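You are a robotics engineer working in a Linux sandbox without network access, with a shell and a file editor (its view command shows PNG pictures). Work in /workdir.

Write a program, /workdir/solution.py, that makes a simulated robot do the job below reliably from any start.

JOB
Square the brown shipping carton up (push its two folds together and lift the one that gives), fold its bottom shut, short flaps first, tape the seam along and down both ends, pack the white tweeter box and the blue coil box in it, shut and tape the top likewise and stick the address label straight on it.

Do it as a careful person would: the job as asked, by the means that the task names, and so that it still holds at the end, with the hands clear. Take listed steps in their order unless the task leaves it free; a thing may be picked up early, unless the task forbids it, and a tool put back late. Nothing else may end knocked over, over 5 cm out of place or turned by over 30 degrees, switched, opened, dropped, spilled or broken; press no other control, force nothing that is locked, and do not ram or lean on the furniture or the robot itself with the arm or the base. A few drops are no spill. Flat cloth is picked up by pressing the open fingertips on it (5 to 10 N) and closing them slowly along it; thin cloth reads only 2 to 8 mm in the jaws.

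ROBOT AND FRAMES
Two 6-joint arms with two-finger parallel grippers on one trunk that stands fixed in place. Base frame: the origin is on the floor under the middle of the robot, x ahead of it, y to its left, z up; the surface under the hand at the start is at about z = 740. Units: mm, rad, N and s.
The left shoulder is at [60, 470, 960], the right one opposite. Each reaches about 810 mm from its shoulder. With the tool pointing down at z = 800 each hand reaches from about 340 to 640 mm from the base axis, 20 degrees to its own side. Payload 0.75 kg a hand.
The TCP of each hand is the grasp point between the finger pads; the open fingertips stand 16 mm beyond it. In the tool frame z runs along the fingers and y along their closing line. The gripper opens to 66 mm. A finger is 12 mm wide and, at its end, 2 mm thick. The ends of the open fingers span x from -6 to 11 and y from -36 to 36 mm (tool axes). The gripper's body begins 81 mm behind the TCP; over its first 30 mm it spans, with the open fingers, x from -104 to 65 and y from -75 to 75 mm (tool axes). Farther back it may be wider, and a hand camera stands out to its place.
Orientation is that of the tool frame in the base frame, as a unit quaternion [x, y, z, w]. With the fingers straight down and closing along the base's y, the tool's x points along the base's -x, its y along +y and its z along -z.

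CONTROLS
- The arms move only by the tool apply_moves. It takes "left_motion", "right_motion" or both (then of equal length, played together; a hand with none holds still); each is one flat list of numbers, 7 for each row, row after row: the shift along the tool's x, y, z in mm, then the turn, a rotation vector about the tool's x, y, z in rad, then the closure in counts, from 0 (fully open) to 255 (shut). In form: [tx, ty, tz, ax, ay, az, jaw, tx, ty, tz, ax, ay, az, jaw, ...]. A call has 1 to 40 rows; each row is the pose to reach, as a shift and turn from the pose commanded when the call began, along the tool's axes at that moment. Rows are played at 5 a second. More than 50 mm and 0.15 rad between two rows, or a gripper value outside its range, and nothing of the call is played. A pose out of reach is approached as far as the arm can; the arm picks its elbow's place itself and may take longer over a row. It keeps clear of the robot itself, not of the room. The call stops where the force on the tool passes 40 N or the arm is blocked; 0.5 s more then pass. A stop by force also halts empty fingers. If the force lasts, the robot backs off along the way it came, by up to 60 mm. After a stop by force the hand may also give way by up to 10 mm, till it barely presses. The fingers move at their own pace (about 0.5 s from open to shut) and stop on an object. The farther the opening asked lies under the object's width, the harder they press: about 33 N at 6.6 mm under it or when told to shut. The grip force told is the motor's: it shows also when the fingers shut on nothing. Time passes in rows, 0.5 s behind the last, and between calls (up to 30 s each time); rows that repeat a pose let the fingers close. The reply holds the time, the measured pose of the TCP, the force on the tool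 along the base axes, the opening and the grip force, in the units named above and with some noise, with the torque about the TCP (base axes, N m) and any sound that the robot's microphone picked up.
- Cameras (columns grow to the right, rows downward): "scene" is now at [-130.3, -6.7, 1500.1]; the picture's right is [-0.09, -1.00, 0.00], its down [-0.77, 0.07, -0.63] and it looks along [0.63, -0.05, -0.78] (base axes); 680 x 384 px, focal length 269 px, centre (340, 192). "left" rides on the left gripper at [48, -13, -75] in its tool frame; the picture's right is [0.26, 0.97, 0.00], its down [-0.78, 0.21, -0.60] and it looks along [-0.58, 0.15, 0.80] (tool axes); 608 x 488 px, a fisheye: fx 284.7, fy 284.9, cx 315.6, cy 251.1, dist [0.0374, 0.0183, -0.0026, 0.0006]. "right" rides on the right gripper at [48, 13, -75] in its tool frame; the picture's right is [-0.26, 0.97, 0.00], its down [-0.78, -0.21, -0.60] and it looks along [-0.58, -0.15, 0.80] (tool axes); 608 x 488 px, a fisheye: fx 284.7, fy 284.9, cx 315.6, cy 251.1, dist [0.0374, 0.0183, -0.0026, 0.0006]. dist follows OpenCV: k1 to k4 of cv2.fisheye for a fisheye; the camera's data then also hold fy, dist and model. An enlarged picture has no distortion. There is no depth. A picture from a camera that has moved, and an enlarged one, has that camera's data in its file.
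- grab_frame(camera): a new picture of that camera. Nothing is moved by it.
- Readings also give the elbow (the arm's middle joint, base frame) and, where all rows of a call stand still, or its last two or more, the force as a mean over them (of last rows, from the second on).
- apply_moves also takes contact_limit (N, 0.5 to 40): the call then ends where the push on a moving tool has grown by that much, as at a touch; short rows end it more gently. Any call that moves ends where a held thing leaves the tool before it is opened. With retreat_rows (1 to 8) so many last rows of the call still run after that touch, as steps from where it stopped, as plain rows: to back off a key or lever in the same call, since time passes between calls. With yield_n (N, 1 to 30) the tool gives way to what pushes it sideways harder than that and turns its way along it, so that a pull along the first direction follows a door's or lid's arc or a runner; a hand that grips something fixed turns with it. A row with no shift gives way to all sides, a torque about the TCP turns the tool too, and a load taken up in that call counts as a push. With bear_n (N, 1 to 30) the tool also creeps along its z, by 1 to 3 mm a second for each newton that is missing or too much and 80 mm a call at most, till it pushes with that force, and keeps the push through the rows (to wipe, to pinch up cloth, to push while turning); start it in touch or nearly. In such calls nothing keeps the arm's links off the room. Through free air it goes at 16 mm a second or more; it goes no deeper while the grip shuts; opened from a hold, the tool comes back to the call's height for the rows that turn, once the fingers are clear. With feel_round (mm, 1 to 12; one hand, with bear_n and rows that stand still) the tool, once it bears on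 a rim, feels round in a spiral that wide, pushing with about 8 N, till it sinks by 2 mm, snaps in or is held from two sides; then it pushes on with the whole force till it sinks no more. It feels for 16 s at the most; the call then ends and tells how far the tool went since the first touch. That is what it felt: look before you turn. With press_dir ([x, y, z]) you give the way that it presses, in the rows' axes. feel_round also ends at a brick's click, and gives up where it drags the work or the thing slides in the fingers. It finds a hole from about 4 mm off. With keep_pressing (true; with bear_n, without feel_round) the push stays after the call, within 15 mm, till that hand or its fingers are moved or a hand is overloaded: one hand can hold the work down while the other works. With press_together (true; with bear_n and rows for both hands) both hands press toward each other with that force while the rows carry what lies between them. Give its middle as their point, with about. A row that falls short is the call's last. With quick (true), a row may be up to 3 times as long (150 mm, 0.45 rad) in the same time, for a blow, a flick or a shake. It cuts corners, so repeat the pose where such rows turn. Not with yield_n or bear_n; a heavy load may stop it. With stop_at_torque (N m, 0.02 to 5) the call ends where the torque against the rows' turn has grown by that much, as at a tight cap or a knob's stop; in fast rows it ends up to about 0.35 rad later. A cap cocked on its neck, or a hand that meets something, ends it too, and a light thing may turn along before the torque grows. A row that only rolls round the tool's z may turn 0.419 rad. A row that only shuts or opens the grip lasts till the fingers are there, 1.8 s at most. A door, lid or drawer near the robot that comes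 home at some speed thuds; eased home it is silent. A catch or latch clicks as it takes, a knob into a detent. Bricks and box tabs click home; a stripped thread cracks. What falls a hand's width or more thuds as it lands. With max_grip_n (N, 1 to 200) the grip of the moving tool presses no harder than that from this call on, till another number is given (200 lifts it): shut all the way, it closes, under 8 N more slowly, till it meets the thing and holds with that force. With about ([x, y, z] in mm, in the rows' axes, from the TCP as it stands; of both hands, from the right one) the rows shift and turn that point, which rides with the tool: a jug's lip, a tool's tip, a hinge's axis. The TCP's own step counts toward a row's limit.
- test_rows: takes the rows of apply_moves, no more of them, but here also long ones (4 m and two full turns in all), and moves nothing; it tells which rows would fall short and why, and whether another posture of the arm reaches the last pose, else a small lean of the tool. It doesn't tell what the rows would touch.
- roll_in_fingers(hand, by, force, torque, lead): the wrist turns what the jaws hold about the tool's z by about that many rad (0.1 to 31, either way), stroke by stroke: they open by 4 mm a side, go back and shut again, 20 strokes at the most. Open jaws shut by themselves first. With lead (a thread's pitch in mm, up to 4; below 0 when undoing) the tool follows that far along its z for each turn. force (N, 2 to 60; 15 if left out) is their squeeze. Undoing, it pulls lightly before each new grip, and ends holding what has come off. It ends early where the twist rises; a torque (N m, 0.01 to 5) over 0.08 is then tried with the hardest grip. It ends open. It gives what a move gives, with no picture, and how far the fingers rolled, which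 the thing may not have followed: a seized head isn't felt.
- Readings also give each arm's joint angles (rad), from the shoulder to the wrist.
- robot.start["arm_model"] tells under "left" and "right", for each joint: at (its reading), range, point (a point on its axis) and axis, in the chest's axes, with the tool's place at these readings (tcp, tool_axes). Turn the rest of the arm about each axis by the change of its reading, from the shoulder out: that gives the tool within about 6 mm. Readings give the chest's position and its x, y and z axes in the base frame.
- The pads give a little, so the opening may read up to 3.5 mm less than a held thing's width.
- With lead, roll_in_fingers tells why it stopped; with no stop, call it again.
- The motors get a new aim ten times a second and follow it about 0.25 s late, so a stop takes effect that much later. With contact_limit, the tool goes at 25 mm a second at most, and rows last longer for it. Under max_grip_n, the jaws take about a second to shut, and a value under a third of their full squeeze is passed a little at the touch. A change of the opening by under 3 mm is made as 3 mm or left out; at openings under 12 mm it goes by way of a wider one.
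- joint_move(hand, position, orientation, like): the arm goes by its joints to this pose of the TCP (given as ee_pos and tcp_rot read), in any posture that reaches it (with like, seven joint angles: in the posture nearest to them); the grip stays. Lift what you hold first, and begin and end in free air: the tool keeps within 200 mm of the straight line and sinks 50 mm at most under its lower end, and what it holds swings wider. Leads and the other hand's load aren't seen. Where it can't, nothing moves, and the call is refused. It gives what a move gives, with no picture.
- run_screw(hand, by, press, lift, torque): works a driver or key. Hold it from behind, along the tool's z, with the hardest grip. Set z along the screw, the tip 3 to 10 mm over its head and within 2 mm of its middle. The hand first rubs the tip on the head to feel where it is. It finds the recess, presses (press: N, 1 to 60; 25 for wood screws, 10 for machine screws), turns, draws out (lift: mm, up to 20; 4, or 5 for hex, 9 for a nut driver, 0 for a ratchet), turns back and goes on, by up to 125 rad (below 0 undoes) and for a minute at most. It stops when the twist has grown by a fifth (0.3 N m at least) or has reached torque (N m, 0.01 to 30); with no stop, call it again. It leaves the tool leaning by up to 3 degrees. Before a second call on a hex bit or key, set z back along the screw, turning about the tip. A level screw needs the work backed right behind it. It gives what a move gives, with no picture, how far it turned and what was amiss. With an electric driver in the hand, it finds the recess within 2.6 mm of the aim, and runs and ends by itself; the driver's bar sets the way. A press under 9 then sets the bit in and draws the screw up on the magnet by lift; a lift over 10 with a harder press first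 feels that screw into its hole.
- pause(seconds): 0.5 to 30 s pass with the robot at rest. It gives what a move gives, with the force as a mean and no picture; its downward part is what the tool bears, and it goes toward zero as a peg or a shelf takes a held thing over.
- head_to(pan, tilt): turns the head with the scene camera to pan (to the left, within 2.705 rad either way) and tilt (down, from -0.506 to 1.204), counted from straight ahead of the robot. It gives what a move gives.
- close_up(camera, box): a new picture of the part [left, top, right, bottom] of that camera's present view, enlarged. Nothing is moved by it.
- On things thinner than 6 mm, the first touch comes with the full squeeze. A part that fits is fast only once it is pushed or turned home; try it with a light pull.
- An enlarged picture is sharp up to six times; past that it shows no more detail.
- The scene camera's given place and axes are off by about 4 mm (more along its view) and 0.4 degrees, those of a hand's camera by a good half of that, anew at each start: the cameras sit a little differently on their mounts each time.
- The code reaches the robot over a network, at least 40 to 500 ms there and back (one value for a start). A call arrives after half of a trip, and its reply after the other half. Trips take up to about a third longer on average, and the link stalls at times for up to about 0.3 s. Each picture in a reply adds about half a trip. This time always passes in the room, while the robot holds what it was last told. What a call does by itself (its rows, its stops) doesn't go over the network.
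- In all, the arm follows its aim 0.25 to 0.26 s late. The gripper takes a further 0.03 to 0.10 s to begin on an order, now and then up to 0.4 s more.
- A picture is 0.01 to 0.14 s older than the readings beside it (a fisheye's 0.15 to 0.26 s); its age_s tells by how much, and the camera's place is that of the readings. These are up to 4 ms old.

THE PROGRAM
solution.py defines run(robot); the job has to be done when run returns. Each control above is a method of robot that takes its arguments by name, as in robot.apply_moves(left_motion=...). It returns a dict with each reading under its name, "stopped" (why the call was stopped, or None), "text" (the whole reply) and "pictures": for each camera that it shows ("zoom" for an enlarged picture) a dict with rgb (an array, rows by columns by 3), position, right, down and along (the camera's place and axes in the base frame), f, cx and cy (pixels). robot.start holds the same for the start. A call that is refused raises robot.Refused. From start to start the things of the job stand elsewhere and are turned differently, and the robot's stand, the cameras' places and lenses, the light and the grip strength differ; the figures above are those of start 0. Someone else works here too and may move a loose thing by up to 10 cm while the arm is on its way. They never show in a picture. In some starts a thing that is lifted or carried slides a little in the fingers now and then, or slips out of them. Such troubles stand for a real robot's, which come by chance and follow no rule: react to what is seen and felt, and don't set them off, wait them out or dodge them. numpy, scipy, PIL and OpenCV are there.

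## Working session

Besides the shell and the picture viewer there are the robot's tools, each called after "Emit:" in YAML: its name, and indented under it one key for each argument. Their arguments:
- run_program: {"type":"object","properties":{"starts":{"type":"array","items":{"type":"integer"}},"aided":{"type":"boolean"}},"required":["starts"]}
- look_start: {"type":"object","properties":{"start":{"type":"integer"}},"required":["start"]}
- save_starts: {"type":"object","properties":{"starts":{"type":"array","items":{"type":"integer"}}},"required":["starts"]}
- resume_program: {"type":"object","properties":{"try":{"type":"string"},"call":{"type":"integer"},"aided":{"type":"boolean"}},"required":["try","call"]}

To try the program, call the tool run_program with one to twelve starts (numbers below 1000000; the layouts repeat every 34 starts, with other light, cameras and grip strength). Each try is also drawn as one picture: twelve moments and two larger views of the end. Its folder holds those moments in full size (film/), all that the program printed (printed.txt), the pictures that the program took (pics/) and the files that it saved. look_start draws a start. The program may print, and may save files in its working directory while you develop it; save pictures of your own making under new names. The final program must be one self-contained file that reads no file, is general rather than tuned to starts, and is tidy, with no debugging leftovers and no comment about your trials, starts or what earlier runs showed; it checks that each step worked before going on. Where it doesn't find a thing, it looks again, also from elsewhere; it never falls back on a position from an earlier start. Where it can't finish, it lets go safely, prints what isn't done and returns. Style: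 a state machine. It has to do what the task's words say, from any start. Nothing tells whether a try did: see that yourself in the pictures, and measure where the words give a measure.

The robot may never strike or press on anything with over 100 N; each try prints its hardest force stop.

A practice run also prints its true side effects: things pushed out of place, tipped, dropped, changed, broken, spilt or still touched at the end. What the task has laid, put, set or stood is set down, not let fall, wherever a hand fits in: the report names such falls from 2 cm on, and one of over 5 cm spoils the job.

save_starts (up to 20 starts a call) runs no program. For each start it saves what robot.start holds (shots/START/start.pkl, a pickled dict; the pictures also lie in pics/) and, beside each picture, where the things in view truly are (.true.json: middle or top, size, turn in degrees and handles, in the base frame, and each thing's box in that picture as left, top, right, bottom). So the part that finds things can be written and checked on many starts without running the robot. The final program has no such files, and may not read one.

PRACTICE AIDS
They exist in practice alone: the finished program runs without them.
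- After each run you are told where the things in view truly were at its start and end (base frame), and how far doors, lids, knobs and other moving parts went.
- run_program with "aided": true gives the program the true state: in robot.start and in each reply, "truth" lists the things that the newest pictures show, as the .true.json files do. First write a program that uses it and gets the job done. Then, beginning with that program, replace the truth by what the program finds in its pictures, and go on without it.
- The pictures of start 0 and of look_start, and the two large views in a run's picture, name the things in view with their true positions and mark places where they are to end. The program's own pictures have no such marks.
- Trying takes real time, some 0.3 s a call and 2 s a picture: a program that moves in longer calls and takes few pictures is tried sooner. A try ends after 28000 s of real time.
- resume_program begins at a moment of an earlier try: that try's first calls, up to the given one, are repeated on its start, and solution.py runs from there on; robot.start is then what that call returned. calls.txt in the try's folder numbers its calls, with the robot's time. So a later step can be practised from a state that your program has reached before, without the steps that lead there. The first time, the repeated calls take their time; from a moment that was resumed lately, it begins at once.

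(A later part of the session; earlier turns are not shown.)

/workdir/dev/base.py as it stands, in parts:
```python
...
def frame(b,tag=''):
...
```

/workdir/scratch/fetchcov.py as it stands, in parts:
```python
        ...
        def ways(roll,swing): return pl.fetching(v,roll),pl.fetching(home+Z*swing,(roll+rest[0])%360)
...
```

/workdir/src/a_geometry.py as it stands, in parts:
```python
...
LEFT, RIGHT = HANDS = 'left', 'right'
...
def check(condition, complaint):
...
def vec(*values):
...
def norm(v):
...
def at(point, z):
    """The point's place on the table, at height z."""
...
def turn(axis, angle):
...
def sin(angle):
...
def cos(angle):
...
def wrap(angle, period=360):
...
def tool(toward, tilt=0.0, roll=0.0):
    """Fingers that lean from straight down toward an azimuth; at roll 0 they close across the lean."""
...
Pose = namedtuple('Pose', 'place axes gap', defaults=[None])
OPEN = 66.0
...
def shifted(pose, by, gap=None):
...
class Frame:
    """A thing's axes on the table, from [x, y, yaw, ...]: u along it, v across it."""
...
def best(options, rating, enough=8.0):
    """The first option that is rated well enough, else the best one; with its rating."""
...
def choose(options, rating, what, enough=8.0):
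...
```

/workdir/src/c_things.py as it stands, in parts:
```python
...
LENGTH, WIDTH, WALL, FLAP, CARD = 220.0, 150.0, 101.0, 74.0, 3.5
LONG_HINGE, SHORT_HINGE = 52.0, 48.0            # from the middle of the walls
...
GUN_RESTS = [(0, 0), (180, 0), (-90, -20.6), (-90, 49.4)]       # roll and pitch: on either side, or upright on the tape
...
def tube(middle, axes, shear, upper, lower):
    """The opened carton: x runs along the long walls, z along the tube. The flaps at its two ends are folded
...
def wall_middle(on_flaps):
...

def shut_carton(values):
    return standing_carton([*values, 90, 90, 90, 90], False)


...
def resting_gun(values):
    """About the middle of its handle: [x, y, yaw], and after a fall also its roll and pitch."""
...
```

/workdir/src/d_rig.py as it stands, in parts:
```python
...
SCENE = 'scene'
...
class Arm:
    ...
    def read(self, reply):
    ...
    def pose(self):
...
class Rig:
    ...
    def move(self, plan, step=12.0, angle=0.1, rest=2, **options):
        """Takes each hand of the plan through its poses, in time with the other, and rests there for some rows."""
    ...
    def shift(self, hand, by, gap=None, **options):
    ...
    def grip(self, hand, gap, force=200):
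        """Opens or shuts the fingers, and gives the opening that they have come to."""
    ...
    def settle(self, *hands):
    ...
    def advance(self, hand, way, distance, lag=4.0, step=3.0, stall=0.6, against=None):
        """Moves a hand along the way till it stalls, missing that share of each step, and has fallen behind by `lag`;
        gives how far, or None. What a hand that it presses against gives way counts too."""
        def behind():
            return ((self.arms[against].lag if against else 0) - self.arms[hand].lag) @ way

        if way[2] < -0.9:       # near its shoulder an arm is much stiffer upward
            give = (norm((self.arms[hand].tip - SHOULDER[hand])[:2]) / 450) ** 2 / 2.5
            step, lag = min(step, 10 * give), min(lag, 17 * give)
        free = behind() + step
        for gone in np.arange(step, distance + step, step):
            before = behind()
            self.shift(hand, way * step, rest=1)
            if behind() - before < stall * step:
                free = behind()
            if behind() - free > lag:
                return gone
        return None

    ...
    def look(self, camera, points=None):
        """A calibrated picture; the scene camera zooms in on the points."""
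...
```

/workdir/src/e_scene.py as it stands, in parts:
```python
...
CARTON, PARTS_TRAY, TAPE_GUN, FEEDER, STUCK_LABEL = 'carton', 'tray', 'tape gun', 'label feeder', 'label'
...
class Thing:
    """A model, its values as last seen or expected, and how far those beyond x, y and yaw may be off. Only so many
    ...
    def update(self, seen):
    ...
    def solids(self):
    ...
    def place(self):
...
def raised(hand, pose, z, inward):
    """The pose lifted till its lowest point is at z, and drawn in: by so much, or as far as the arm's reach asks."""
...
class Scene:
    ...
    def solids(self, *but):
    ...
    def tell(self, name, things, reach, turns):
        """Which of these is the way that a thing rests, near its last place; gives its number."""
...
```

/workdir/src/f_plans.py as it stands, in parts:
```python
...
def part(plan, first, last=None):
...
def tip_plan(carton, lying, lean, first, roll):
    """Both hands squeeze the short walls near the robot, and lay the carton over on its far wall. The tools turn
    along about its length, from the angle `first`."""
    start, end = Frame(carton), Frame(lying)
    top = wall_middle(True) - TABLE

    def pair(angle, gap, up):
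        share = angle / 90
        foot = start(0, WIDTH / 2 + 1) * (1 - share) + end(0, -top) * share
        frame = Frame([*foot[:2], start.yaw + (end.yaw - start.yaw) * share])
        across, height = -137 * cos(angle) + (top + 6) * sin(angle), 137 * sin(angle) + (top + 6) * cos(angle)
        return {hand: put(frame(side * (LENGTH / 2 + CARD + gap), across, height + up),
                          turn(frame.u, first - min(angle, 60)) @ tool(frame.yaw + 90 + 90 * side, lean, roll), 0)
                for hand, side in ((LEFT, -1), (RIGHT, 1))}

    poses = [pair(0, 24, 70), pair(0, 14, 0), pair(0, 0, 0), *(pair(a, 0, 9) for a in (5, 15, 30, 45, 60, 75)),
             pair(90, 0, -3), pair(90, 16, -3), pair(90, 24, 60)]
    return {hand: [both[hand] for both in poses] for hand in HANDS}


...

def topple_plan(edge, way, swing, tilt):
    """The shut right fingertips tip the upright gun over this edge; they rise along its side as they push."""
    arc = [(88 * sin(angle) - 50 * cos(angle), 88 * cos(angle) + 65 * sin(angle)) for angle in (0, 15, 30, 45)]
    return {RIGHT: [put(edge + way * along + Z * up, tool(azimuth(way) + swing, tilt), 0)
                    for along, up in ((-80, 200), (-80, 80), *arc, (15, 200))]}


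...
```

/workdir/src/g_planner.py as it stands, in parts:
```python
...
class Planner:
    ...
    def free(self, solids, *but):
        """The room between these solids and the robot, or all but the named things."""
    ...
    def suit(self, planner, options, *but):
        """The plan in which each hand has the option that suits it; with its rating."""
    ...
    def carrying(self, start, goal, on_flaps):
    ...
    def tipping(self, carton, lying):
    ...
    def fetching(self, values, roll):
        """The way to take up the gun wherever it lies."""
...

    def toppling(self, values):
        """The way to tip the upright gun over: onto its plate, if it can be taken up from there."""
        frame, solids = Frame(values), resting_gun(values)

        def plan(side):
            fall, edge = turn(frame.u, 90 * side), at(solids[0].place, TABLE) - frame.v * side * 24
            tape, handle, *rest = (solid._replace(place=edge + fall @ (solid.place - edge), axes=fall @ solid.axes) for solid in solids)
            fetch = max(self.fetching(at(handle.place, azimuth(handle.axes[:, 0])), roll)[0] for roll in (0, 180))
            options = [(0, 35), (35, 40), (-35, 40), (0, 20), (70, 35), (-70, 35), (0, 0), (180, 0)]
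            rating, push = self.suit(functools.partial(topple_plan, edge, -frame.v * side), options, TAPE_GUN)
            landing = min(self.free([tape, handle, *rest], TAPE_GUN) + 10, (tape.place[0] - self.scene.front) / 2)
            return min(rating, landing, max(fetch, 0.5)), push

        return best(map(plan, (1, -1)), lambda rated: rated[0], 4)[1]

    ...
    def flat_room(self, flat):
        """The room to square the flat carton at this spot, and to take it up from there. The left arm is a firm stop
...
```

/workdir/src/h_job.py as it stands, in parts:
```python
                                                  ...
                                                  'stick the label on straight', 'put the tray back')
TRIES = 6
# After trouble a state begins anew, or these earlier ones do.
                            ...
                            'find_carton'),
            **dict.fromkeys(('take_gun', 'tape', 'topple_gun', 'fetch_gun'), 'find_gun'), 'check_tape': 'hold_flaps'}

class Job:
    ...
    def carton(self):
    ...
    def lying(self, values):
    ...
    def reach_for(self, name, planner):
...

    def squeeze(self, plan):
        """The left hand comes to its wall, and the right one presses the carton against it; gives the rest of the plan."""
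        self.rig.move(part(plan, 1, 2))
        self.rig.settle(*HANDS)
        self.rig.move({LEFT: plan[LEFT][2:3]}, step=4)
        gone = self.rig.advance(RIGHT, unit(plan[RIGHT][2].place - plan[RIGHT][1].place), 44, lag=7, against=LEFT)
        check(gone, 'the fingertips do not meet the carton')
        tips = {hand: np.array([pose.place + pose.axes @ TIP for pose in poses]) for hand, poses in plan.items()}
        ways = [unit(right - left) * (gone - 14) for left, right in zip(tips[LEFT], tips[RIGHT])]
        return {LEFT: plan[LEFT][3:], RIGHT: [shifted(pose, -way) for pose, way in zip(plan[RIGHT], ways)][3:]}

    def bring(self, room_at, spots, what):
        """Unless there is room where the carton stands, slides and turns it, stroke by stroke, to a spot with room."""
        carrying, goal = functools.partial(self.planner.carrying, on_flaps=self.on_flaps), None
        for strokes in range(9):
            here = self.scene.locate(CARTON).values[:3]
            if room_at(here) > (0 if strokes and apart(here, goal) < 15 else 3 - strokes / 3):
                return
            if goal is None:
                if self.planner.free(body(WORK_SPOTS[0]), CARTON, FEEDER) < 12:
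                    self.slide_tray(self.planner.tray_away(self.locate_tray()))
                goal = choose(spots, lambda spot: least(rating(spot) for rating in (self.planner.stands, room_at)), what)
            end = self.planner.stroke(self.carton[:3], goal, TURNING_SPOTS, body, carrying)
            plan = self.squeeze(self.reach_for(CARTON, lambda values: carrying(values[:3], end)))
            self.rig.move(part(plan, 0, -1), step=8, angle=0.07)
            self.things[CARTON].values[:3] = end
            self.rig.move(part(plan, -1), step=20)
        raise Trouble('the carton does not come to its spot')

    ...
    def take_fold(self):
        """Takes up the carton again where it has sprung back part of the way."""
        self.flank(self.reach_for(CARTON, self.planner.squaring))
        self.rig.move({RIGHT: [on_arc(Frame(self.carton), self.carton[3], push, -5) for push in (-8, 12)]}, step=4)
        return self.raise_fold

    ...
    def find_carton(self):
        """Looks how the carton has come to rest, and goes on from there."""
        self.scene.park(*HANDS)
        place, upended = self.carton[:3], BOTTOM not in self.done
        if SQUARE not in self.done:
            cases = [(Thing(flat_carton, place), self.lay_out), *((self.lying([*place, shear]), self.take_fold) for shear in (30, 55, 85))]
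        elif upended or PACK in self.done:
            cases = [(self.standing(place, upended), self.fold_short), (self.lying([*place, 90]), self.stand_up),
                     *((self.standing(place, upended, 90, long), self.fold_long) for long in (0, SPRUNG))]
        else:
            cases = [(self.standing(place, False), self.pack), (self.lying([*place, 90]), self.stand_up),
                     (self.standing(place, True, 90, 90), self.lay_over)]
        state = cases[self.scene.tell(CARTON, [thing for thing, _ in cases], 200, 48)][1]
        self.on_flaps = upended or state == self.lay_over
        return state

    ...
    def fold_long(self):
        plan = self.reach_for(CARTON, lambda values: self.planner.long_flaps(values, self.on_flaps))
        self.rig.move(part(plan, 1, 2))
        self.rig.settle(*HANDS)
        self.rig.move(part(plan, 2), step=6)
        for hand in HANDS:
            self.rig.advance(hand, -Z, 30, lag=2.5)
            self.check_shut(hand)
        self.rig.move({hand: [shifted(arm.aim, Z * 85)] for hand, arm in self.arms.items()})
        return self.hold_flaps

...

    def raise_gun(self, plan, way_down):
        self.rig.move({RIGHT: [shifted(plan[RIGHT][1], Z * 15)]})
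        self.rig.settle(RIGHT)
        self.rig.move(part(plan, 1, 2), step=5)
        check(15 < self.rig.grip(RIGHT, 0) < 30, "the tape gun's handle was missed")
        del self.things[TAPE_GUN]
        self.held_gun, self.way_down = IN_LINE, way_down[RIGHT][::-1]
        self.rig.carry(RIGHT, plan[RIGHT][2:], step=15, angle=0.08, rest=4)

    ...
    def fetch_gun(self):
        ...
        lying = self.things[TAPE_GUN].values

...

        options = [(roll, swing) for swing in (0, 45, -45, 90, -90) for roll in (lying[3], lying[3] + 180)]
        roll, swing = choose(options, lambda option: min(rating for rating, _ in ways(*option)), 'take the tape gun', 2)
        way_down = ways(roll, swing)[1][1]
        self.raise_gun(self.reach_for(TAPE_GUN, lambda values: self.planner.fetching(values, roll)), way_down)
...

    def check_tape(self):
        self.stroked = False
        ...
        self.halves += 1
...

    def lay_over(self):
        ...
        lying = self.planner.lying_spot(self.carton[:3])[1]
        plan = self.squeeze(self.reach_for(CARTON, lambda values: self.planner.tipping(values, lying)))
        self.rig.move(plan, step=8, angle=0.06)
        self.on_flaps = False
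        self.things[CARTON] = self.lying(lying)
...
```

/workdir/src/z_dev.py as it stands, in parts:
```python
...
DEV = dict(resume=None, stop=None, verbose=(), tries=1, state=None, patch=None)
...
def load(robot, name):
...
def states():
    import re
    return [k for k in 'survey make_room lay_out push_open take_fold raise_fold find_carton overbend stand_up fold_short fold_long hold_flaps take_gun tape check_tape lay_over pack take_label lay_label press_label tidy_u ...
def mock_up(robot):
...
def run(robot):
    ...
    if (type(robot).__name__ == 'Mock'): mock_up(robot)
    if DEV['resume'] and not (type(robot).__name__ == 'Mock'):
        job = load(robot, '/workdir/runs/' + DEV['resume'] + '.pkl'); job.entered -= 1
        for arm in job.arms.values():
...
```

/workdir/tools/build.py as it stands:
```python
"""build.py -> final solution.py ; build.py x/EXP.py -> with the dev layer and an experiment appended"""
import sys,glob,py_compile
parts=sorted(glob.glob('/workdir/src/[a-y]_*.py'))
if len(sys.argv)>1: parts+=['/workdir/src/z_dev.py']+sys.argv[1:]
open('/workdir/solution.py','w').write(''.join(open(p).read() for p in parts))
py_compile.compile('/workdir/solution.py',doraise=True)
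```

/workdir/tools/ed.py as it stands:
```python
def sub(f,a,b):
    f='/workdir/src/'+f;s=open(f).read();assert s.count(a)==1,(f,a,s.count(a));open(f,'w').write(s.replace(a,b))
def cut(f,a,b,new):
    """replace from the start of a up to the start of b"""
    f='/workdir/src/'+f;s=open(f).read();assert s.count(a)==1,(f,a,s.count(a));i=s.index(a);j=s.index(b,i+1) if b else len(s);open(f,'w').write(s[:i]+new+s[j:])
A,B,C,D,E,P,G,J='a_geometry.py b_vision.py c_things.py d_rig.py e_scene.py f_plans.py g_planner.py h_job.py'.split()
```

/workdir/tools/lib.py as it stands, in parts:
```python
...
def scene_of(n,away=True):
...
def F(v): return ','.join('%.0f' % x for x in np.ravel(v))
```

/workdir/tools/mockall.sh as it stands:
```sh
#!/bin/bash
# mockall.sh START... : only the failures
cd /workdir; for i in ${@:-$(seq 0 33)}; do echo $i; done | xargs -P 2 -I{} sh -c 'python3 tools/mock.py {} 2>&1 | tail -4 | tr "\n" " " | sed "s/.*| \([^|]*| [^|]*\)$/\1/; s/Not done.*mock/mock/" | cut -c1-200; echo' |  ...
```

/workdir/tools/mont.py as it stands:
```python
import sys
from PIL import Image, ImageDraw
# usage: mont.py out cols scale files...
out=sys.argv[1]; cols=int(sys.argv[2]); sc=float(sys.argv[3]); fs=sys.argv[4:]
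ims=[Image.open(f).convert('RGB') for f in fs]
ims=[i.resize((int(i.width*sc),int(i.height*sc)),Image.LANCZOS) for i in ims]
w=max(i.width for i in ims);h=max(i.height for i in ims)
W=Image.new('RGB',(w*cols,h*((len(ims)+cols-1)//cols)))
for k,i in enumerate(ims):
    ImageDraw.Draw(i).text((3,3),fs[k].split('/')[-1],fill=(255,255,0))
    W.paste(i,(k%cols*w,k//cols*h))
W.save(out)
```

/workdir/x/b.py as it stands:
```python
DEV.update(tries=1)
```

```bash
cd /workdir; cp -r src scratch/src_113; cd tools; python3 - <<'E'
from ed import *
sub(D,'''        free = behind() + step
        for gone in np.arange(step, distance + step, step):
            before = behind()
            self.shift(hand, way * step, rest=1)
            if behind() - before < stall * step:''','''        for gone in np.arange(step, distance + step, step):
            before = behind()
            self.shift(hand, way * step, rest=1)
            if gone == step or behind() - before < stall * step:''')
sub(J,'''        self.rig.move({hand: [shifted(arm.aim, Z * 85)] for hand, arm in self.arms.items()})
''','''        clear = wall_middle(self.on_flaps) + LONG_HINGE + 78
        self.rig.move({hand: [raised(hand, arm.aim, clear, 0)] for hand, arm in self.arms.items()})
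''')
# flat carton found again
sub(J,'''            cases = [(Thing(flat_carton, place), self.lay_out), *((self.lying([*place, shear]), self.take_fold) for shear in (30, 55, 85))]
''','''            cases = [(self.lying([*place, shear]), self.take_fold) for shear in (5, 30, 55, 85)]
''')
sub(J,'''        """Takes up the carton again where it has sprung back part of the way."""
''','''        """Takes up the carton again where it has sprung back, part of the way or all of it."""
        flat = vec(*Frame(self.carton)(WIDTH / 2)[:2], self.carton[2])
        if self.carton[3] < 10 and self.planner.flat_room(flat) < -3:
            self.things[CARTON] = Thing(flat_carton, flat)
            return self.lay_out
''')
# tipping
sub(C,'''def shut_carton(values):''','''def tilted_carton(values):
    """On its top flaps, and tilted over the far one: [x, y, yaw, tilt]."""
    foot, tilt = Frame(values)(0, WIDTH / 2), turn(Frame(values).u, -values[3])
    return tube(foot + tilt @ (at(values, wall_middle(True)) - foot), tilt @ turn(Z, values[2]), 90, [90] * 4, [0] * 4)


def shut_carton(values):''')
sub(P,'across, height = -137 * cos(angle) + (top + 6) * sin(angle), 137 * sin(angle) + (top + 6) * cos(angle)','across, height = -132 * cos(angle) + (top + 3) * sin(angle), 132 * sin(angle) + (top + 3) * cos(angle)')
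sub(P,'for a in (5, 15, 30, 45, 60, 75)','for a in (5, 13, 30, 45, 60, 75)')
sub(J,'''    def squeeze(self, plan):''','''    def squeeze(self, plan, lag):''')
sub(J,'44, lag=7, against=LEFT)','44, lag, against=LEFT)')
sub(J,'carrying(values[:3], end)))\n','carrying(values[:3], end)), 7)\n')
sub(J,'''self.planner.tipping(values, lying)))
        self.rig.move(plan, step=8, angle=0.06)
''','''self.planner.tipping(values, lying)), 10)
        self.rig.move(part(plan, 0, 2), step=8, angle=0.06)
        cases = [Thing(tilted_carton, [*self.carton[:3], tilt], [4], 4) for tilt in (0, 15)]
        self.scene.tell(CARTON, cases, 30, 0)
        check(self.carton[3] > 6, 'the fingertips have slid up the walls')
        self.rig.move(part(plan, 2), step=8, angle=0.06)
''')
# sliding the gun
sub(P,'''def topple_plan(''','''def shove_plan(start, goal, along, tilt, roll):
    """The right hand takes the lying gun by its handle and slides it to the goal."""
    stations = [(0, 90, OPEN), (0, 0, OPEN), *((gone, 0, 0) for gone in (0.25, 0.5, 0.75, 1)), (1, 90, OPEN)]
    frames = [(Frame(start + (goal - start) * gone), up, gap) for gone, up, gap in stations]
    return {RIGHT: [Pose(frame(along, 0, 28 + up), tool(frame.yaw, tilt, roll), gap) for frame, up, gap in frames]}


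def topple_plan(''')
sub(G,'''    def toppling(self, values):''','''    def shoving(self, values, home):
        """The way to slide the gun toward its place, as far as it goes."""
        def plan(share):
            way = vec(*(home - values[:3])[:2], wrap(home[2] - values[2])) * share
            passed = min(self.free(resting_gun([*values[:3] + way * gone, *values[3:]]), TAPE_GUN) for gone in (0.5, 1))
            options = itertools.product((0, 25, -35), (0, -25, 25, 45), (0, 180))
            rating, shove = self.suit(functools.partial(shove_plan, values[:3], values[:3] + way), options, TAPE_GUN)
            return min(rating, passed + 5), shove

        return best(map(plan, (1, 0.6, 0.3)), lambda rated: rated[0], 2)[1]

    def toppling(self, values):''')
sub(J,'''        roll, swing = choose(options, lambda option: min(rating for rating, _ in ways(*option)), 'take the tape gun', 2)
''','''        room_left, (roll, swing) = best(options, lambda option: min(rating for rating, _ in ways(*option)), 2)
        if room_left < 0:
            return self.shove_gun
''')
sub(J,'''    def check_tape(self):''','''    def shove_gun(self):
        plan = self.reach_for(TAPE_GUN, lambda values: self.planner.shoving(values, self.gun_home))
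        self.grip_handle(plan)
        self.rig.move(part(plan, 2, -1), step=8)
        self.rig.grip(RIGHT, OPEN)
        self.rig.move(part(plan, -1))
        return self.find_gun

    def check_tape(self):''')
sub(J,'''    def raise_gun(self, plan, way_down):
        self.rig.move({RIGHT: [shifted(plan[RIGHT][1], Z * 15)]})
        self.rig.settle(RIGHT)
        self.rig.move(part(plan, 1, 2), step=5)
        check(15 < self.rig.grip(RIGHT, 0) < 30, "the tape gun's handle was missed")
''','''    def grip_handle(self, plan):
        self.rig.move({RIGHT: [shifted(plan[RIGHT][1], Z * 15)]})
        self.rig.settle(RIGHT)
        self.rig.move(part(plan, 1, 2), step=5)
        check(15 < self.rig.grip(RIGHT, 0) < 30, "the tape gun's handle was missed")

    def raise_gun(self, plan, way_down):
        self.grip_handle(plan)
''')
sub(J,"'topple_gun', 'fetch_gun'), 'find_gun')","'topple_gun', 'fetch_gun', 'shove_gun'), 'find_gun')")
sub(J,'TRIES = 6','TRIES = 8')
sub('z_dev.py','topple_gun fetch_gun','topple_gun fetch_gun shove_gun')
E
cd ..; cat scratch/fetchcov.py; cat tools/lib.py | head -40
```

```text
import sys; sys.path.insert(0,'/workdir/tools')
from lib import *
rng=np.random.default_rng(int(sys.argv[1]))
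print([F(LAY[n][0][TAPE_GUN]) for n in range(34)] if sys.argv[1]=='0' else '')
for it in range(24):
    n=int(rng.integers(34)); sc,pl=scene_of(n); home=sc.things[TAPE_GUN].values
    sc.things[CARTON]=Thing(functools.partial(standing_carton,on_flaps=True),[345,-185,-92,90,90,90,90],[8]*4)
    v=home+vec(rng.uniform(-90,50),rng.uniform(-170,50),rng.normal(0,50)); v[2]=wrap(v[2]); rest=GUN_RESTS[2+it%2]
    g=sc.things[TAPE_GUN]=Thing(resting_gun,[*v,*rest],[4,4])
    if pl.free(g.solids,TAPE_GUN)<0 or g.solids[0].place[0]<sc.front: continue
    t=time.time()
    if rest[1]:
        r,p=pl.toppling(g.values); side=np.sign((p[RIGHT][1].place-p[RIGHT][2].place)@Frame(v).v); print(n,F(v),rest,'topple %.0f side %d'%(r,side),'%.1fs'%(time.time()-t))
    else:
        def ways(roll,swing): return pl.fetching(v,roll),pl.fetching(home+Z*swing,(roll+rest[0])%360)
        opts=[(roll%360,swing) for swing in (0,45,-45,90,-90) for roll in (rest[0],rest[0]+180)]
        r,o=best(opts,lambda o:min(r for r,_ in ways(*o)),2); print(n,F(v),rest,'fetch %.0f'%r,o,[round(w[0]) for w in ways(*o)],'%.1fs'%(time.time()-t))
"""dev helper: from lib import * gives the program's names plus drawing aids"""
import glob as _g,pickle,json,time,sys,os
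for _f in sorted(_g.glob('/workdir/src/[a-y]_*.py')): exec(compile(open(_f).read(),_f,'exec'),globals())
np.set_printoptions(precision=1,suppress=True,linewidth=200)
def loadpic(f):
    c=json.load(open(f.replace('.png','.json')))
    for k in ('position','right','down','along'): c[k]=np.array(c[k])
    c['rgb']=cv2.imread(f)[:,:,::-1].copy();c['maps']={};return c
def draw(pic,solids,col=(0,255,0),im=None):
    if im is None: im=np.ascontiguousarray(pic['rgb'][:,:,::-1]).copy()
    for p in outline(pic,solids,(),3).pixels: im[int(p[1]),int(p[0])]=col
    return im
def wire(pic,solids,col=(0,255,0),im=None):
    if im is None: im=np.ascontiguousarray(pic['rgb'][:,:,::-1]).copy()
    for s in solids:
        c=corners(s)
        for a,b in s.shape.edges:
            P=project(pic,np.linspace(c[a],c[b],6))
            if np.abs(P).max()<5000: cv2.polylines(im,[(P*16-8).astype(np.int32)],False,col,1,cv2.LINE_AA,4)
    return im
def mont(ims,cols,scale=1,out='/workdir/scratch/m.png'):
    H=max(i.shape[0] for i in ims);W=max(i.shape[1] for i in ims);rows=-(-len(ims)//cols);M=np.zeros((rows*H,cols*W,3),np.uint8)
    for k,i in enumerate(ims): M[k//cols*H:k//cols*H+i.shape[0],k%cols*W:k%cols*W+i.shape[1]]=i
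    cv2.imwrite(out,cv2.resize(M,None,fx=scale,fy=scale,interpolation=cv2.INTER_AREA))
def truth_of(s):
    T={}
    for c in ('scene','left','right'):
        for t in json.load(open(f'/workdir/shots/{s}/pics/000_{c}.true.json'))['things']: T[t['name'].replace('brown shipping carton','C').strip()]=t
    return T
def hits(pic,solids,others=(),reach=4,k=2,crop=True,pad=25):
    """contour points: green = edge found within 2px, red = not, blue = hidden"""
    L=outline(pic,solids,others,5);off,good,hid=edges_near(pic,L,reach)
    im=cv2.resize(np.ascontiguousarray(pic['rgb'][:,:,::-1]),None,fx=k,fy=k,interpolation=cv2.INTER_CUBIC)
    for p,n,o,g,h in zip(L.pixels,L.normals,off,good,hid):
        cv2.circle(im,tuple((p*k).astype(int)),1,(0,255,0) if g and abs(o)<2 else (0,255,255) if g else (255,0,0) if h else (0,0,255),-1)
    if crop and len(L.pixels):
        a=np.maximum(L.pixels.min(0)-pad,0).astype(int)*k;b=(L.pixels.max(0)+pad).astype(int)*k;im=im[a[1]:b[1],a[0]:b[0]]
    return im
def truevals(T):
    V={}
```

```bash
cd /workdir; cat > scratch/fetchcov2.py <<'E'
import sys; sys.path.insert(0,'/workdir/tools')
from lib import *
rng=np.random.default_rng(int(sys.argv[1]))
for it in range(40):
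    n=int(rng.integers(34)); sc,pl=scene_of(n); home=sc.things[TAPE_GUN].values
    sc.things[CARTON]=Thing(functools.partial(standing_carton,on_flaps=True),[345,-185,-92,90,90,90,90],[8]*4)
    v=vec(rng.uniform(200,640),rng.uniform(-750,-400),rng.uniform(-180,180)); rest=GUN_RESTS[it%2]
    if it==0: v=vec(221,-539,-45)
    g=sc.things[TAPE_GUN]=Thing(resting_gun,[*v,*rest],[4,4])
    if pl.free(g.solids,TAPE_GUN)<0 or g.solids[0].place[0]<sc.front: continue
    t=time.time(); w=g.values
    def ways(roll,swing): return pl.fetching(w,roll),pl.fetching(home+Z*swing,(roll+rest[0])%360)
    opts=[(roll%360,swing) for swing in (0,45,-45,90,-90) for roll in (rest[0],rest[0]+180)]
    r,o=best(opts,lambda o:min(r for r,_ in ways(*o)),2); s='fetch %.0f'%r
    if r<0:
        r,p=pl.shoving(w,home); s+=' shove %.0f by %.0f'%(r,norm(p[RIGHT][1].place-p[RIGHT][-2].place))
    print(n,F(v),rest[0],s,'%.1fs'%(time.time()-t))
E
python3 scratch/fetchcov2.py 0
```

```text
26 277,-448,15 0 fetch -5 shove 9 by 280 1.4s
23 259,-497,9 180 fetch -10 shove 15 by 247 0.8s
12 414,-439,156 0 fetch 3 0.1s
10 357,-550,-64 180 fetch 22 0.0s
12 546,-666,136 0 fetch -5 shove 9 by 268 1.4s
29 550,-669,-161 0 fetch 2 0.1s
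15 378,-681,-147 180 fetch 10 0.0s
21 331,-515,-108 0 fetch 18 0.0s
19 615,-622,-142 180 fetch -63 shove 13 by 251 0.7s
17 608,-596,164 0 fetch -80 shove -7 by 238 1.5s
21 420,-601,43 180 fetch 20 0.0s
33 419,-565,103 180 fetch 13 0.0s
2 523,-501,156 0 fetch 4 0.1s
32 621,-698,170 180 fetch -165 shove 12 by 308 0.8s
12 562,-582,-96 0 fetch -18 shove 7 by 274 1.1s
18 522,-535,-170 180 fetch 4 0.1s
24 609,-727,123 180 fetch -151 shove 11 by 172 0.7s
2 447,-659,-93 180 fetch 10 0.0s
7 299,-706,-76 0 fetch 11 0.0s
30 458,-556,111 180 fetch 12 0.0s
```

```bash
cd /workdir; cd tools; python3 - <<'E'
from ed import *
sub('z_dev.py',"""    if DEV['resume'] and not (type(robot).__name__ == 'Mock'):
""","""    if DEV.get('marks') and not (type(robot).__name__ == 'Mock'):
        def miss(m):
            j = load(robot, '/workdir/runs/' + m + '.pkl')
            return sum(norm(j.arms[h].reading[0] - robot.start[h + '_ee_pos']) for h in HANDS)
        m = min(DEV['marks'], key=miss); DEV.update(resume=m, **DEV['marks'][m]); print(m, 'miss %.1f' % miss(m))
    if DEV['resume'] and not (type(robot).__name__ == 'Mock'):
""")
E
cd ..; grep -n 'STATE' runs/112_start55/log.txt | grep -i lay_over; grep STATE runs/112_start60/log.txt | grep lay_over; cat > x/multi.py <<'E'
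DEV.update(tries=2, marks={
 '112_start57/m388': dict(stop=['stand_up2'], trace=['lay_over']),
 '112_start55/m421': dict(stop=['stand_up2'], trace=['lay_over']),
 '112_start66/m187': dict(stop=['take_gun']),
 '112_start37/m402': dict(stop=['take_gun', 'check_tape']),
})
E
python3 tools/build.py x/b.py; tools/mockall.sh 57 37 2>&1 | tail -5 | cut -c1-300; python3 tools/build.py x/multi.py
```

```text
264:STATE lay_over 421 t=0
STATE lay_over 382 t=0
  File "/workdir/tools/mock.py", line 9, in __init__     s.number=n;s.start=pickle.load(open(f'/workdir/shots/{n}/start.pkl','rb'));s.st=dict(s.start);s.n=0;s.rows=0;s.pics=0;s.st['stopped']=None        File "/workdir/tools/mock.py", line 9, in __init__     s.number=n;s.start=pickle.load(open(f'/wor
```

```bash
cd /workdir; python3 tools/build.py x/b.py; tools/mockall.sh 23 3 2>&1 | tail -5 | cut -c1-400; python3 tools/build.py x/multi.py
```

```text
ok3(383) ok23(357) 
```

Emit:
resume_program:
  try: "112_start57"
  call: 388
  aided: true

```text
start 57: the program ran to its end; ended at 1104 s after 47 calls; force stops 0; side effects: ship tray was pushed out of place; picture: runs/114_start57/film.png
truly, at the start (base frame, mm): brown shipping carton middle [374.0, -306.0, 742.0], turned -80.0 degrees; white tweeter box middle [300.0, -64.0, 769.0], turned 1.0 degrees; brown shipping carton inside top [330.0, -313.0, 818.0], turned -80.0 degrees; blue coil box middle [390.0, -60.0, 765.0], turned 5.0 degrees; address label middle [527.0, 36.0, 815.0], turned -88.0 degrees; orange parts tray middle [345.0, -62.0, 746.0], turned 3.0 degrees; brown shipping carton back bottom flap middle [311.0, -469.0, 751.0], turned to 0.0 degrees (shut 90.0, open 0.0); brown shipping carton back wall middle [399.0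, -454.0, 751.0], turned to 178.0 degrees (shut 90.0, open 0.0); label feeder middle [553.0, 37.0, 777.0], turned -88.0 degrees; brown shipping carton back top flap middle [487.0, -439.0, 751.0], turned to 0.0 degrees (shut 90.0, open 0.0); brown shipping carton front bottom flap middle [286.0, -321.0, 742.0], turned to 0.0 degrees (shut 90.0, open 0.0); brown shipping carton left wall middle [368.0, -271.0, 748.0], turned to 2.0 degrees (shut 90.0, open 0.0); brown shipping carton left bottom flap middle [284.0, -285.0, 748.0], turned to 0.0 degrees (shut 90.0, open 0.0); brown shipping carton left top flap middle [452.0, -257.0, 748.0], turned to 0.0 degrees (shut 90.0, open 0.0); brown shipping carton front top flap middle [462.0, -291.0, 742.0], turned to 0.0 degrees (shut 90.0, open 0.0); red tape gun middle [483.0, -671.0, 769.0], turned 10.0 degrees
truly, at the end (base frame, mm): brown shipping carton middle [386.0, -663.0, 907.0], turned 84.0 degrees; white tweeter box middle [297.0, 77.0, 769.0], turned 2.0 degrees; brown shipping carton inside top [300.0, -653.0, 926.0], turned 84.0 degrees; blue coil box middle [386.0, 83.0, 765.0], turned 5.0 degrees; address label middle [527.0, 36.0, 815.0], turned -88.0 degrees; brown shipping carton left bottom flap middle [289.0, -729.0, 928.0], turned to 89.9 degrees (shut 90.0, open 0.0); brown shipping carton front bottom flap middle [334.0, -657.0, 944.0], turned to 90.0 degrees (shut 90.0, open 0.0); brown shipping carton back bottom flap middle [261.0, -655.0, 920.0], turned to 90.2 degrees (shut 90.0, open 0.0); brown shipping carton left wall middle [300.0, -769.0, 884.0], turned to 92.4 degrees (shut 90.0, open 0.0); brown shipping carton right bottom flap middle [309.0, -583.0, 929.0], turned to 89.9 degrees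 (shut 90.0, open 0.0); brown shipping carton back wall middle [240.0, -653.0, 860.0], turned to 87.6 degrees (shut 90.0, open 0.0); brown shipping carton right wall middle [325.0, -547.0, 884.0], turned to 92.4 degrees (shut 90.0, open 0.0); brown shipping carton back top flap middle [268.0, -656.0, 776.0], turned to 1.7 degrees (shut 90.0, open 0.0); brown shipping carton right top flap middle [351.0, -551.0, 803.0], turned to 1.2 degrees (shut 90.0, open 0.0); orange parts tray middle [342.0, 80.0, 746.0], turned 4.0 degrees; red tape gun middle [486.0, -672.0, 769.0], turned 11.0 degrees
truly, parts that move: brown shipping carton back bottom flap turns from 90 (shut) to 0 (open) degrees: 0 at the start, 0 to 90.3 on the way, 90.2 at the end; brown shipping carton back wall turns from 90 (shut) to 0 (open) degrees: 178 at the start, 87.6 to 178 on the way, 87.6 at the end; brown shipping carton back top flap turns from 90 (shut) to 0 (open) degrees: 0 at the start, -1.8 to 1.7 on the way, 1.7 at the end; brown shipping carton front bottom flap turns from 90 (shut) to 0 (open) degrees: 0 at the start, 0 to 90.1 on the way, 90 at the end; brown shipping carton left wall turns from 90 (shut) to 0 (open) degrees: 2 at the start, 2 to 92.4 on the way, 92.4 at the end; brown shipping carton left bottom flap turns from 90 (shut) to 0 (open) degrees: 0 at the start, 0 to 90 on the way, 89.9 at the end; brown shipping carton left top flap turns from 90 (shut) to 0 (open) degrees: 0 at the start, -3.7 to 0 on the way, -1.3 at the end; brown shipping carton front top flap turns from 90 (shut) to 0 (open) degrees: 0 at the start, 0 to 6.6 on the way, 1.1 at the end
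112_start57/m388 miss 0.5
lay_over 388 | lay_over: the carton does not lie on its side
find_carton2 431 | find_carton: the carton cannot be found
calls 435
```

Emit:
resume_program:
  try: "112_start37"
  call: 402
  aided: true

```text
start 37: the program ran to its end; ended at 922 s after 24 calls; force stops 0; side effects: ship tray was pushed out of place; picture: runs/115_start37/film.png
truly, at the start (base frame, mm): brown shipping carton middle [409.0, -287.0, 742.0], turned -69.0 degrees; white tweeter box middle [334.0, 41.0, 769.0], turned -103.0 degrees; brown shipping carton inside top [367.0, -303.0, 818.0], turned -69.0 degrees; blue coil box middle [317.0, -48.0, 765.0], turned -99.0 degrees; address label middle [473.0, 86.0, 815.0], turned -89.0 degrees; orange parts tray middle [326.0, -3.0, 746.0], turned -101.0 degrees; label feeder middle [499.0, 86.0, 777.0], turned -89.0 degrees; brown shipping carton left wall middle [396.0, -254.0, 748.0], turned to 2.0 degrees (shut 90.0, open 0.0); brown shipping carton back wall middle [464.0, -427.0, 751.0], turned to 178.0 degrees (shut 90.0, open 0.0); brown shipping carton left bottom flap middle [317.0, -285.0, 748.0], turned to 0.0 degrees (shut 90.0, open 0.0); brown shipping carton back bottom flap middle [381.0, -459.0, 751.0], turned to 0.0 degrees (shut 90.0, open 0.0); brown shipping carton left top flap middle [475.0, -223.0, 748.0], turned to 0.0 degrees (shut 90.0, open 0.0); brown shipping carton back top flap middle [546.0, -394.0, 751.0], turned to 0.0 degrees (shut 90.0, open 0.0); brown shipping carton front bottom flap middle [326.0, -319.0, 742.0], turned to 0.0 degrees (shut 90.0, open 0.0); brown shipping carton front top flap middle [492.0, -255.0, 742.0], turned to 0.0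 degrees (shut 90.0, open 0.0); red tape gun middle [399.0, -646.0, 769.0], turned 6.0 degrees
truly, at the end (base frame, mm): brown shipping carton middle [440.0, -157.0, 866.0], turned 87.0 degrees; white tweeter box middle [331.0, 138.0, 769.0], turned -103.0 degrees; brown shipping carton inside top [364.0, -154.0, 911.0], turned 87.0 degrees; blue coil box middle [314.0, 50.0, 765.0], turned -99.0 degrees; address label middle [473.0, 86.0, 815.0], turned -89.0 degrees; red tape gun middle [400.0, -650.0, 769.0], turned 5.0 degrees; orange parts tray middle [323.0, 94.0, 746.0], turned -101.0 degrees; brown shipping carton right wall middle [368.0, -45.0, 866.0], turned to 92.2 degrees (shut 90.0, open 0.0); brown shipping carton right bottom flap middle [368.0, -83.0, 913.0], turned to 90.0 degrees (shut 90.0, open 0.0); label feeder middle [499.0, 86.0, 777.0], turned -89.0 degrees; brown shipping carton back bottom flap middle [325.0, -158.0, 917.0], turned to 90.3 degrees (shut 90.0, open 0.0); brown shipping carton back wall middle [287.0, -156.0, 866.0], turned to 87.8 degrees (shut 90.0, open 0.0); brown shipping carton front bottom flap middle [402.0, -156.0, 917.0], turned to 90.2 degrees (shut 90.0, open 0.0); lid middle [-130.0, -730.0, 973.0], turned 90.0 degrees
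truly, parts that move: brown shipping carton left wall turns from 90 (shut) to 0 (open) degrees: 2 at the start, 2 to 135 on the way, 92.2 at the end; brown shipping carton back wall turns from 90 (shut) to 0 (open) degrees: 178 at the start, 45 to 178 on the way, 87.8 at the end; brown shipping carton left bottom flap turns from 90 (shut) to 0 (open) degrees: 0 at the start, 0 to 160 on the way, 90.1 at the end; brown shipping carton back bottom flap turns from 90 (shut) to 0 (open) degrees: 0 at the start, -35.9 to 90.3 on the way, 90.3 at the end; brown shipping carton left top flap turns from 90 (shut) to 0 (open) degrees: 0 at the start, 0 to 0 on the way, -0 at the end; brown shipping carton back top flap turns from 90 (shut) to 0 (open) degrees: 0 at the start, -0.6 to 4.3 on the way, 1.1 at the end; brown shipping carton front bottom flap turns from 90 (shut) to 0 (open) degrees: 0 at the start, 0 to 90.3 on the way, 90.2 at the end; brown shipping carton front top flap turns from 90 (shut) to 0 (open) degrees: 0 at the start, -2.1 to 6.5 on the way, 1.3 at the end
112_start37/m402 miss 0.3
find_gun 402 | fetch_gun 409 | shove_gun 409 | find_gun 420 | check_tape 426 | calls 426
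```

```bash
cd /workdir; ls -d runs/11[4-9]*; cut -c1-200 runs/114_start57/log.txt | tail -32; cut -c1-200 runs/115_start37/log.txt | tail -40
```

```text
runs/114_start57
runs/115_start37
  m 397 l 316,-32,867 lag 0,-0,-2 g0 F-2,3,-6 r 295,-286,866 lag -1,0,-3 g0 F7,2,-7
  m 398 l 316,-32,867 lag 0,-0,-2 g0 F0,2,-6 r 295,-285,867 lag -1,1,-2 g0 F10,4,-7
  m 399 l 315,-33,871 lag 0,-1,2 g0 F4,-8,-7 r 296,-284,871 lag 0,2,2 g0 F-1,2,-10
  m 400 l 314,-45,869 lag 0,0,0 g0 F-4,13,4
  adv 407 21.0 r 303,-272,871 lag 6,-6,2 F-12,-23,9 l 321,-44,870 lag 6,2,1 F0,12,5
  m 408 l 324,-41,881 lag 7,5,-8 g0 F-0,5,-7 r 300,-268,888 lag -1,-2,-1 g0 F-1,-4,-12
     T 409 bb=90 bw=88 fb=90 lb=90 lw=92 rb=90 rw=92 C 445,-161,874 y84 t86 I 372,-153,924
  m 410 l 326,-43,898 lag 4,5,-6 g0 F-0,9,-9 r 306,-271,905 lag -1,-3,1 g0 F-13,-7,-2
     T 411 bb=90 bw=88 fb=90 lb=90 lw=92 rb=90 rw=92 C 447,-161,874 y85 t79 I 381,-155,933
  see 413 carton 354,-165,-95,8 0.53/66 bb=90 bw=88 fb=90 lb=90 lw=92 rb=90 rw=92 C 448,-162,874 y85 t79 I 382,-155,933
  see 414 carton 339,-160,-95,16 0.60/78 bb=90 bw=88 fb=90 lb=90 lw=92 rb=90 rw=92 C 448,-162,874 y85 t79 I 382,-156,933
  m 415 l 343,-47,923 lag 4,3,-3 g0 F-9,18,-2 r 327,-275,928 lag -1,-4,1 g0 F-14,-6,-2
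     T 416 bb=90 bw=88 fb=90 lb=90 lw=92 rb=90 rw=92 C 453,-163,861 y86 t62 I 407,-159,937
  m 417 l 360,-49,932 lag 2,2,-1 g0 F-13,22,-4 r 349,-276,934 lag -1,-5,1 g0 F-16,-4,-1
     T 418 bb=90 bw=88 fb=90 lb=90 lw=92 rb=90 rw=92 I 427,-160,926
  m 419 l 379,-50,928 lag 2,1,-0 g0 F-19,24,-5 r 371,-276,930 lag -0,-5,2 g0 F-16,-5,1
     T 420 bb=90 bw=88 fb=90 lb=90 lw=92 rb=90 rw=92 C 447,-160,815 y87 t32 I 444,-159,904
  m 421 l 397,-49,914 lag 3,1,4 g0 F6,-1,6 r 391,-276,913 lag -0,-6,4 g0 F-16,-6,5
     T 422 bb=90 bw=88 fb=90 ft=7 lb=90 lw=92 rb=90 rw=92 C 463,-158,798 y87 t31
  m 423 l 411,-43,874 lag 7,4,4 g0 F4,2,6 r 419,-272,904 lag 14,-6,35 g0 F-7,-12,35
     T 424 bb=90 bw=88 fb=90 ft=6 lb=90 lt=-4 lw=92 rb=90 rt=2 rw=92 C 471,-153,781 y87 t22
  m 425 l 401,-34,872 lag -3,-3,3 g0 F20,-20,-2 r 417,-278,904 lag 12,5,35 g0 F22,1,22
     T 426 bb=90 bw=88 fb=90 ft=6 lb=90 lt=-4 lw=92 rb=90 rw=92 C 474,-159,783 y85 t22
  m 427 l 401,-26,936 lag -3,-3,4 g0 F-3,1,-10 r 405,-292,934 lag 1,-1,2 g0 F-2,0,-10
     T 428 bb=90 bw=88 fb=90 lb=90 lw=92 rb=90 rw=92 C 438,-186,794 y94 t20
  m 429 l 240,231,1022 lag 0,1,-2 g0 F8,-10,4
  m 430 r 301,-742,1043 lag 1,-3,-1 g0 F0,0,-5
  see 431 carton 506,-52,-119,90 0.10/18 bb=90 bt=2 bw=88 fb=90 lb=90 lw=92 rb=90 rw=92 C 386,-663,907 y84 t108 I 300,-653,926
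STATE find_carton2 431 t=0
  see 433 carton 577,40,-138,0,0,0,0 0.00/0 bb=90 bt=2 bw=88 fb=90 lb=90 lw=92 rb=90 rw=92 I 300,-653,926
  see 434 carton 597,31,-131,90 0.05/9 bb=90 bt=2 bw=88 fb=90 lb=90 lw=92 rb=90 rw=92 I 300,-653,926
  see 435 carton 553,41,-96,90,90,90,90 0.05/7 bb=90 bt=2 bw=88 fb=90 lb=90 lw=92 rb=90 rw=92 I 300,-653,926
STATE find_gun 402 t=877
  m 403 l 240,230,1024 lag 0,-0,0 g66 F6,-8,2
  m 404 r 302,-739,1042 lag 2,1,-2 g0 F10,-11,3
  see 406 tape g 221,-539,-45,-3,1 0.80/45 
  see 407 tape g 225,-544,135,185,0 0.86/25 
  see 408 tape g 341,-626,125,-90,-21 0.21/8 
  see 409 tape g 265,-512,-43,-90,50 0.32/21 
STATE fetch_gun 409 t=0
STATE shove_gun 409 t=0
  see 410 tape g 220,-540,-45,-3,1 0.77/43 
  m 411 r 236,-556,845 lag 2,-3,1 g66 F0,-2,6
  see 413 tape g 221,-541,-45,-1,1 0.77/82 
  m 414 r 238,-555,769 lag 4,-1,1 g66 F2,-2,6
  m 415 r 234,-553,769 lag 0,0,0 g66 F2,-3,3
  m 416 r 235,-552,755 lag 1,2,1 g66 F-3,-0,7
  m 417 r 236,-552,754 lag 2,2,1 g22 F-1,-3,6
  m 418 r 325,-675,756 lag 3,-4,3 g22 F-13,6,4
  m 419 r 326,-674,757 lag 3,-4,3 g66 F-12,5,4
  m 420 r 324,-672,847 lag 2,-2,4 g66 F-1,0,-9
STATE find_gun 420 t=916
  m 421 r 301,-737,1049 lag 1,3,5 g66 F3,-1,-6
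  see 423 tape g 304,-674,6,1,-0 0.78/47 
  see 424 tape g 304,-671,25,179,-0 0.43/23 
  see 425 tape g 306,-679,29,-90,-24 0.67/40 
  see 426 tape g 351,-523,-69,-91,52 0.18/11 
STATE check_tape 426 t=0
```

```bash
cd /workdir; cat > x/t.py <<'E'
def run(robot):
    job = load(robot, '/workdir/runs/114_start57/m388.pkl')
    rig = job.rig
    for arm in rig.arms.values(): arm.read(robot.start)
    tip = rig.arms[RIGHT].tip
    print(F(tip), F(rig.arms[RIGHT].pose.axes.T * 100))
    rig.look(SCENE, tip + np.array([[40, 40, 0], [-40, -40, 0]]))
    rig.look(SCENE, tip + np.array([[120, 250, 0], [-120, -80, -100]]))
    rig.look(RIGHT); rig.look(LEFT)
E
python3 tools/build.py x/t.py
```

```text
(no output)
```

Emit:
resume_program:
  try: "114_start57"
  call: 428
  aided: true

```text
start 57: the program ran to its end; ended at 1088 s after 4 calls; force stops 0; side effects: ship tray was pushed out of place; ship carton left is still touched; picture: runs/116_start57/film.png
truly, at the start (base frame, mm): brown shipping carton middle [374.0, -306.0, 742.0], turned -80.0 degrees; white tweeter box middle [300.0, -64.0, 769.0], turned 1.0 degrees; brown shipping carton inside top [330.0, -313.0, 818.0], turned -80.0 degrees; blue coil box middle [390.0, -60.0, 765.0], turned 5.0 degrees; address label middle [527.0, 36.0, 815.0], turned -88.0 degrees; orange parts tray middle [345.0, -62.0, 746.0], turned 3.0 degrees; brown shipping carton back bottom flap middle [311.0, -469.0, 751.0], turned to 0.0 degrees (shut 90.0, open 0.0); brown shipping carton back wall middle [399.0, -454.0, 751.0], turned to 178.0 degrees (shut 90.0, open 0.0); label feeder middle [553.0, 37.0, 777.0], turned -88.0 degrees; brown shipping carton back top flap middle [487.0, -439.0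, 751.0], turned to 0.0 degrees (shut 90.0, open 0.0); brown shipping carton front bottom flap middle [286.0, -321.0, 742.0], turned to 0.0 degrees (shut 90.0, open 0.0); brown shipping carton left wall middle [368.0, -271.0, 748.0], turned to 2.0 degrees (shut 90.0, open 0.0); brown shipping carton left bottom flap middle [284.0, -285.0, 748.0], turned to 0.0 degrees (shut 90.0, open 0.0); brown shipping carton left top flap middle [452.0, -257.0, 748.0], turned to 0.0 degrees (shut 90.0, open 0.0); brown shipping carton front top flap middle [462.0, -291.0, 742.0], turned to 0.0 degrees (shut 90.0, open 0.0); red tape gun middle [483.0, -671.0, 769.0], turned 10.0 degrees
truly, at the end (base frame, mm): brown shipping carton middle [438.0, -187.0, 795.0], turned 94.0 degrees; white tweeter box middle [297.0, 77.0, 769.0], turned 2.0 degrees; blue coil box middle [386.0, 83.0, 765.0], turned 5.0 degrees; address label middle [527.0, 36.0, 815.0], turned -88.0 degrees; brown shipping carton left wall middle [421.0, -292.0, 882.0], turned to 92.4 degrees (shut 90.0, open 0.0); brown shipping carton left bottom flap middle [462.0, -249.0, 894.0], turned to 89.9 degrees (shut 90.0, open 0.0); brown shipping carton right wall middle [404.0, -71.0, 853.0], turned to 92.4 degrees (shut 90.0, open 0.0); brown shipping carton left top flap middle [341.0, -303.0, 855.0], turned to -1.5 degrees (shut 90.0, open 0.0); brown shipping carton back wall middle [387.0, -177.0, 940.0], turned to 87.6 degrees (shut 90.0, open 0.0); brown shipping carton back bottom flap middle [448.0, -175.0, 920.0], turned to 90.2 degrees (shut 90.0, open 0.0); brown shipping carton back top flap middle [304.0, -187.0, 912.0], turned to -1.3 degrees (shut 90.0, open 0.0); brown shipping carton right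 top flap middle [325.0, -82.0, 825.0], turned to 1.4 degrees (shut 90.0, open 0.0); brown shipping carton front bottom flap middle [473.0, -177.0, 847.0], turned to 90.0 degrees (shut 90.0, open 0.0); brown shipping carton front top flap middle [354.0, -197.0, 767.0], turned to 1.4 degrees (shut 90.0, open 0.0); label feeder middle [553.0, 37.0, 777.0], turned -88.0 degrees; orange parts tray middle [342.0, 80.0, 746.0], turned 4.0 degrees
truly, parts that move: brown shipping carton back bottom flap turns from 90 (shut) to 0 (open) degrees: 0 at the start, 0 to 90.3 on the way, 90.2 at the end; brown shipping carton back wall turns from 90 (shut) to 0 (open) degrees: 178 at the start, 87.6 to 178 on the way, 87.6 at the end; brown shipping carton back top flap turns from 90 (shut) to 0 (open) degrees: 0 at the start, -1.8 to 0.3 on the way, -1.3 at the end; brown shipping carton front bottom flap turns from 90 (shut) to 0 (open) degrees: 0 at the start, 0 to 90.1 on the way, 90 at the end; brown shipping carton left wall turns from 90 (shut) to 0 (open) degrees: 2 at the start, 2 to 92.4 on the way, 92.4 at the end; brown shipping carton left bottom flap turns from 90 (shut) to 0 (open) degrees: 0 at the start, 0 to 90 on the way, 89.9 at the end; brown shipping carton left top flap turns from 90 (shut) to 0 (open) degrees: 0 at the start, -3.7 to 0 on the way, -1.5 at the end; brown shipping carton front top flap turns from 90 (shut) to 0 (open) degrees: 0 at the start, 0 to 6.6 on the way, 1.4 at the end
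405,-292,934 -58,1,82,50,80,34,-65,60,-46
```

```bash
cd /workdir; d=$(ls -d runs/116*); python3 tools/mont.py scratch/m.png 2 1 $(ls $d/pics/*.png | tail -4)
```

```text
(no output)
```

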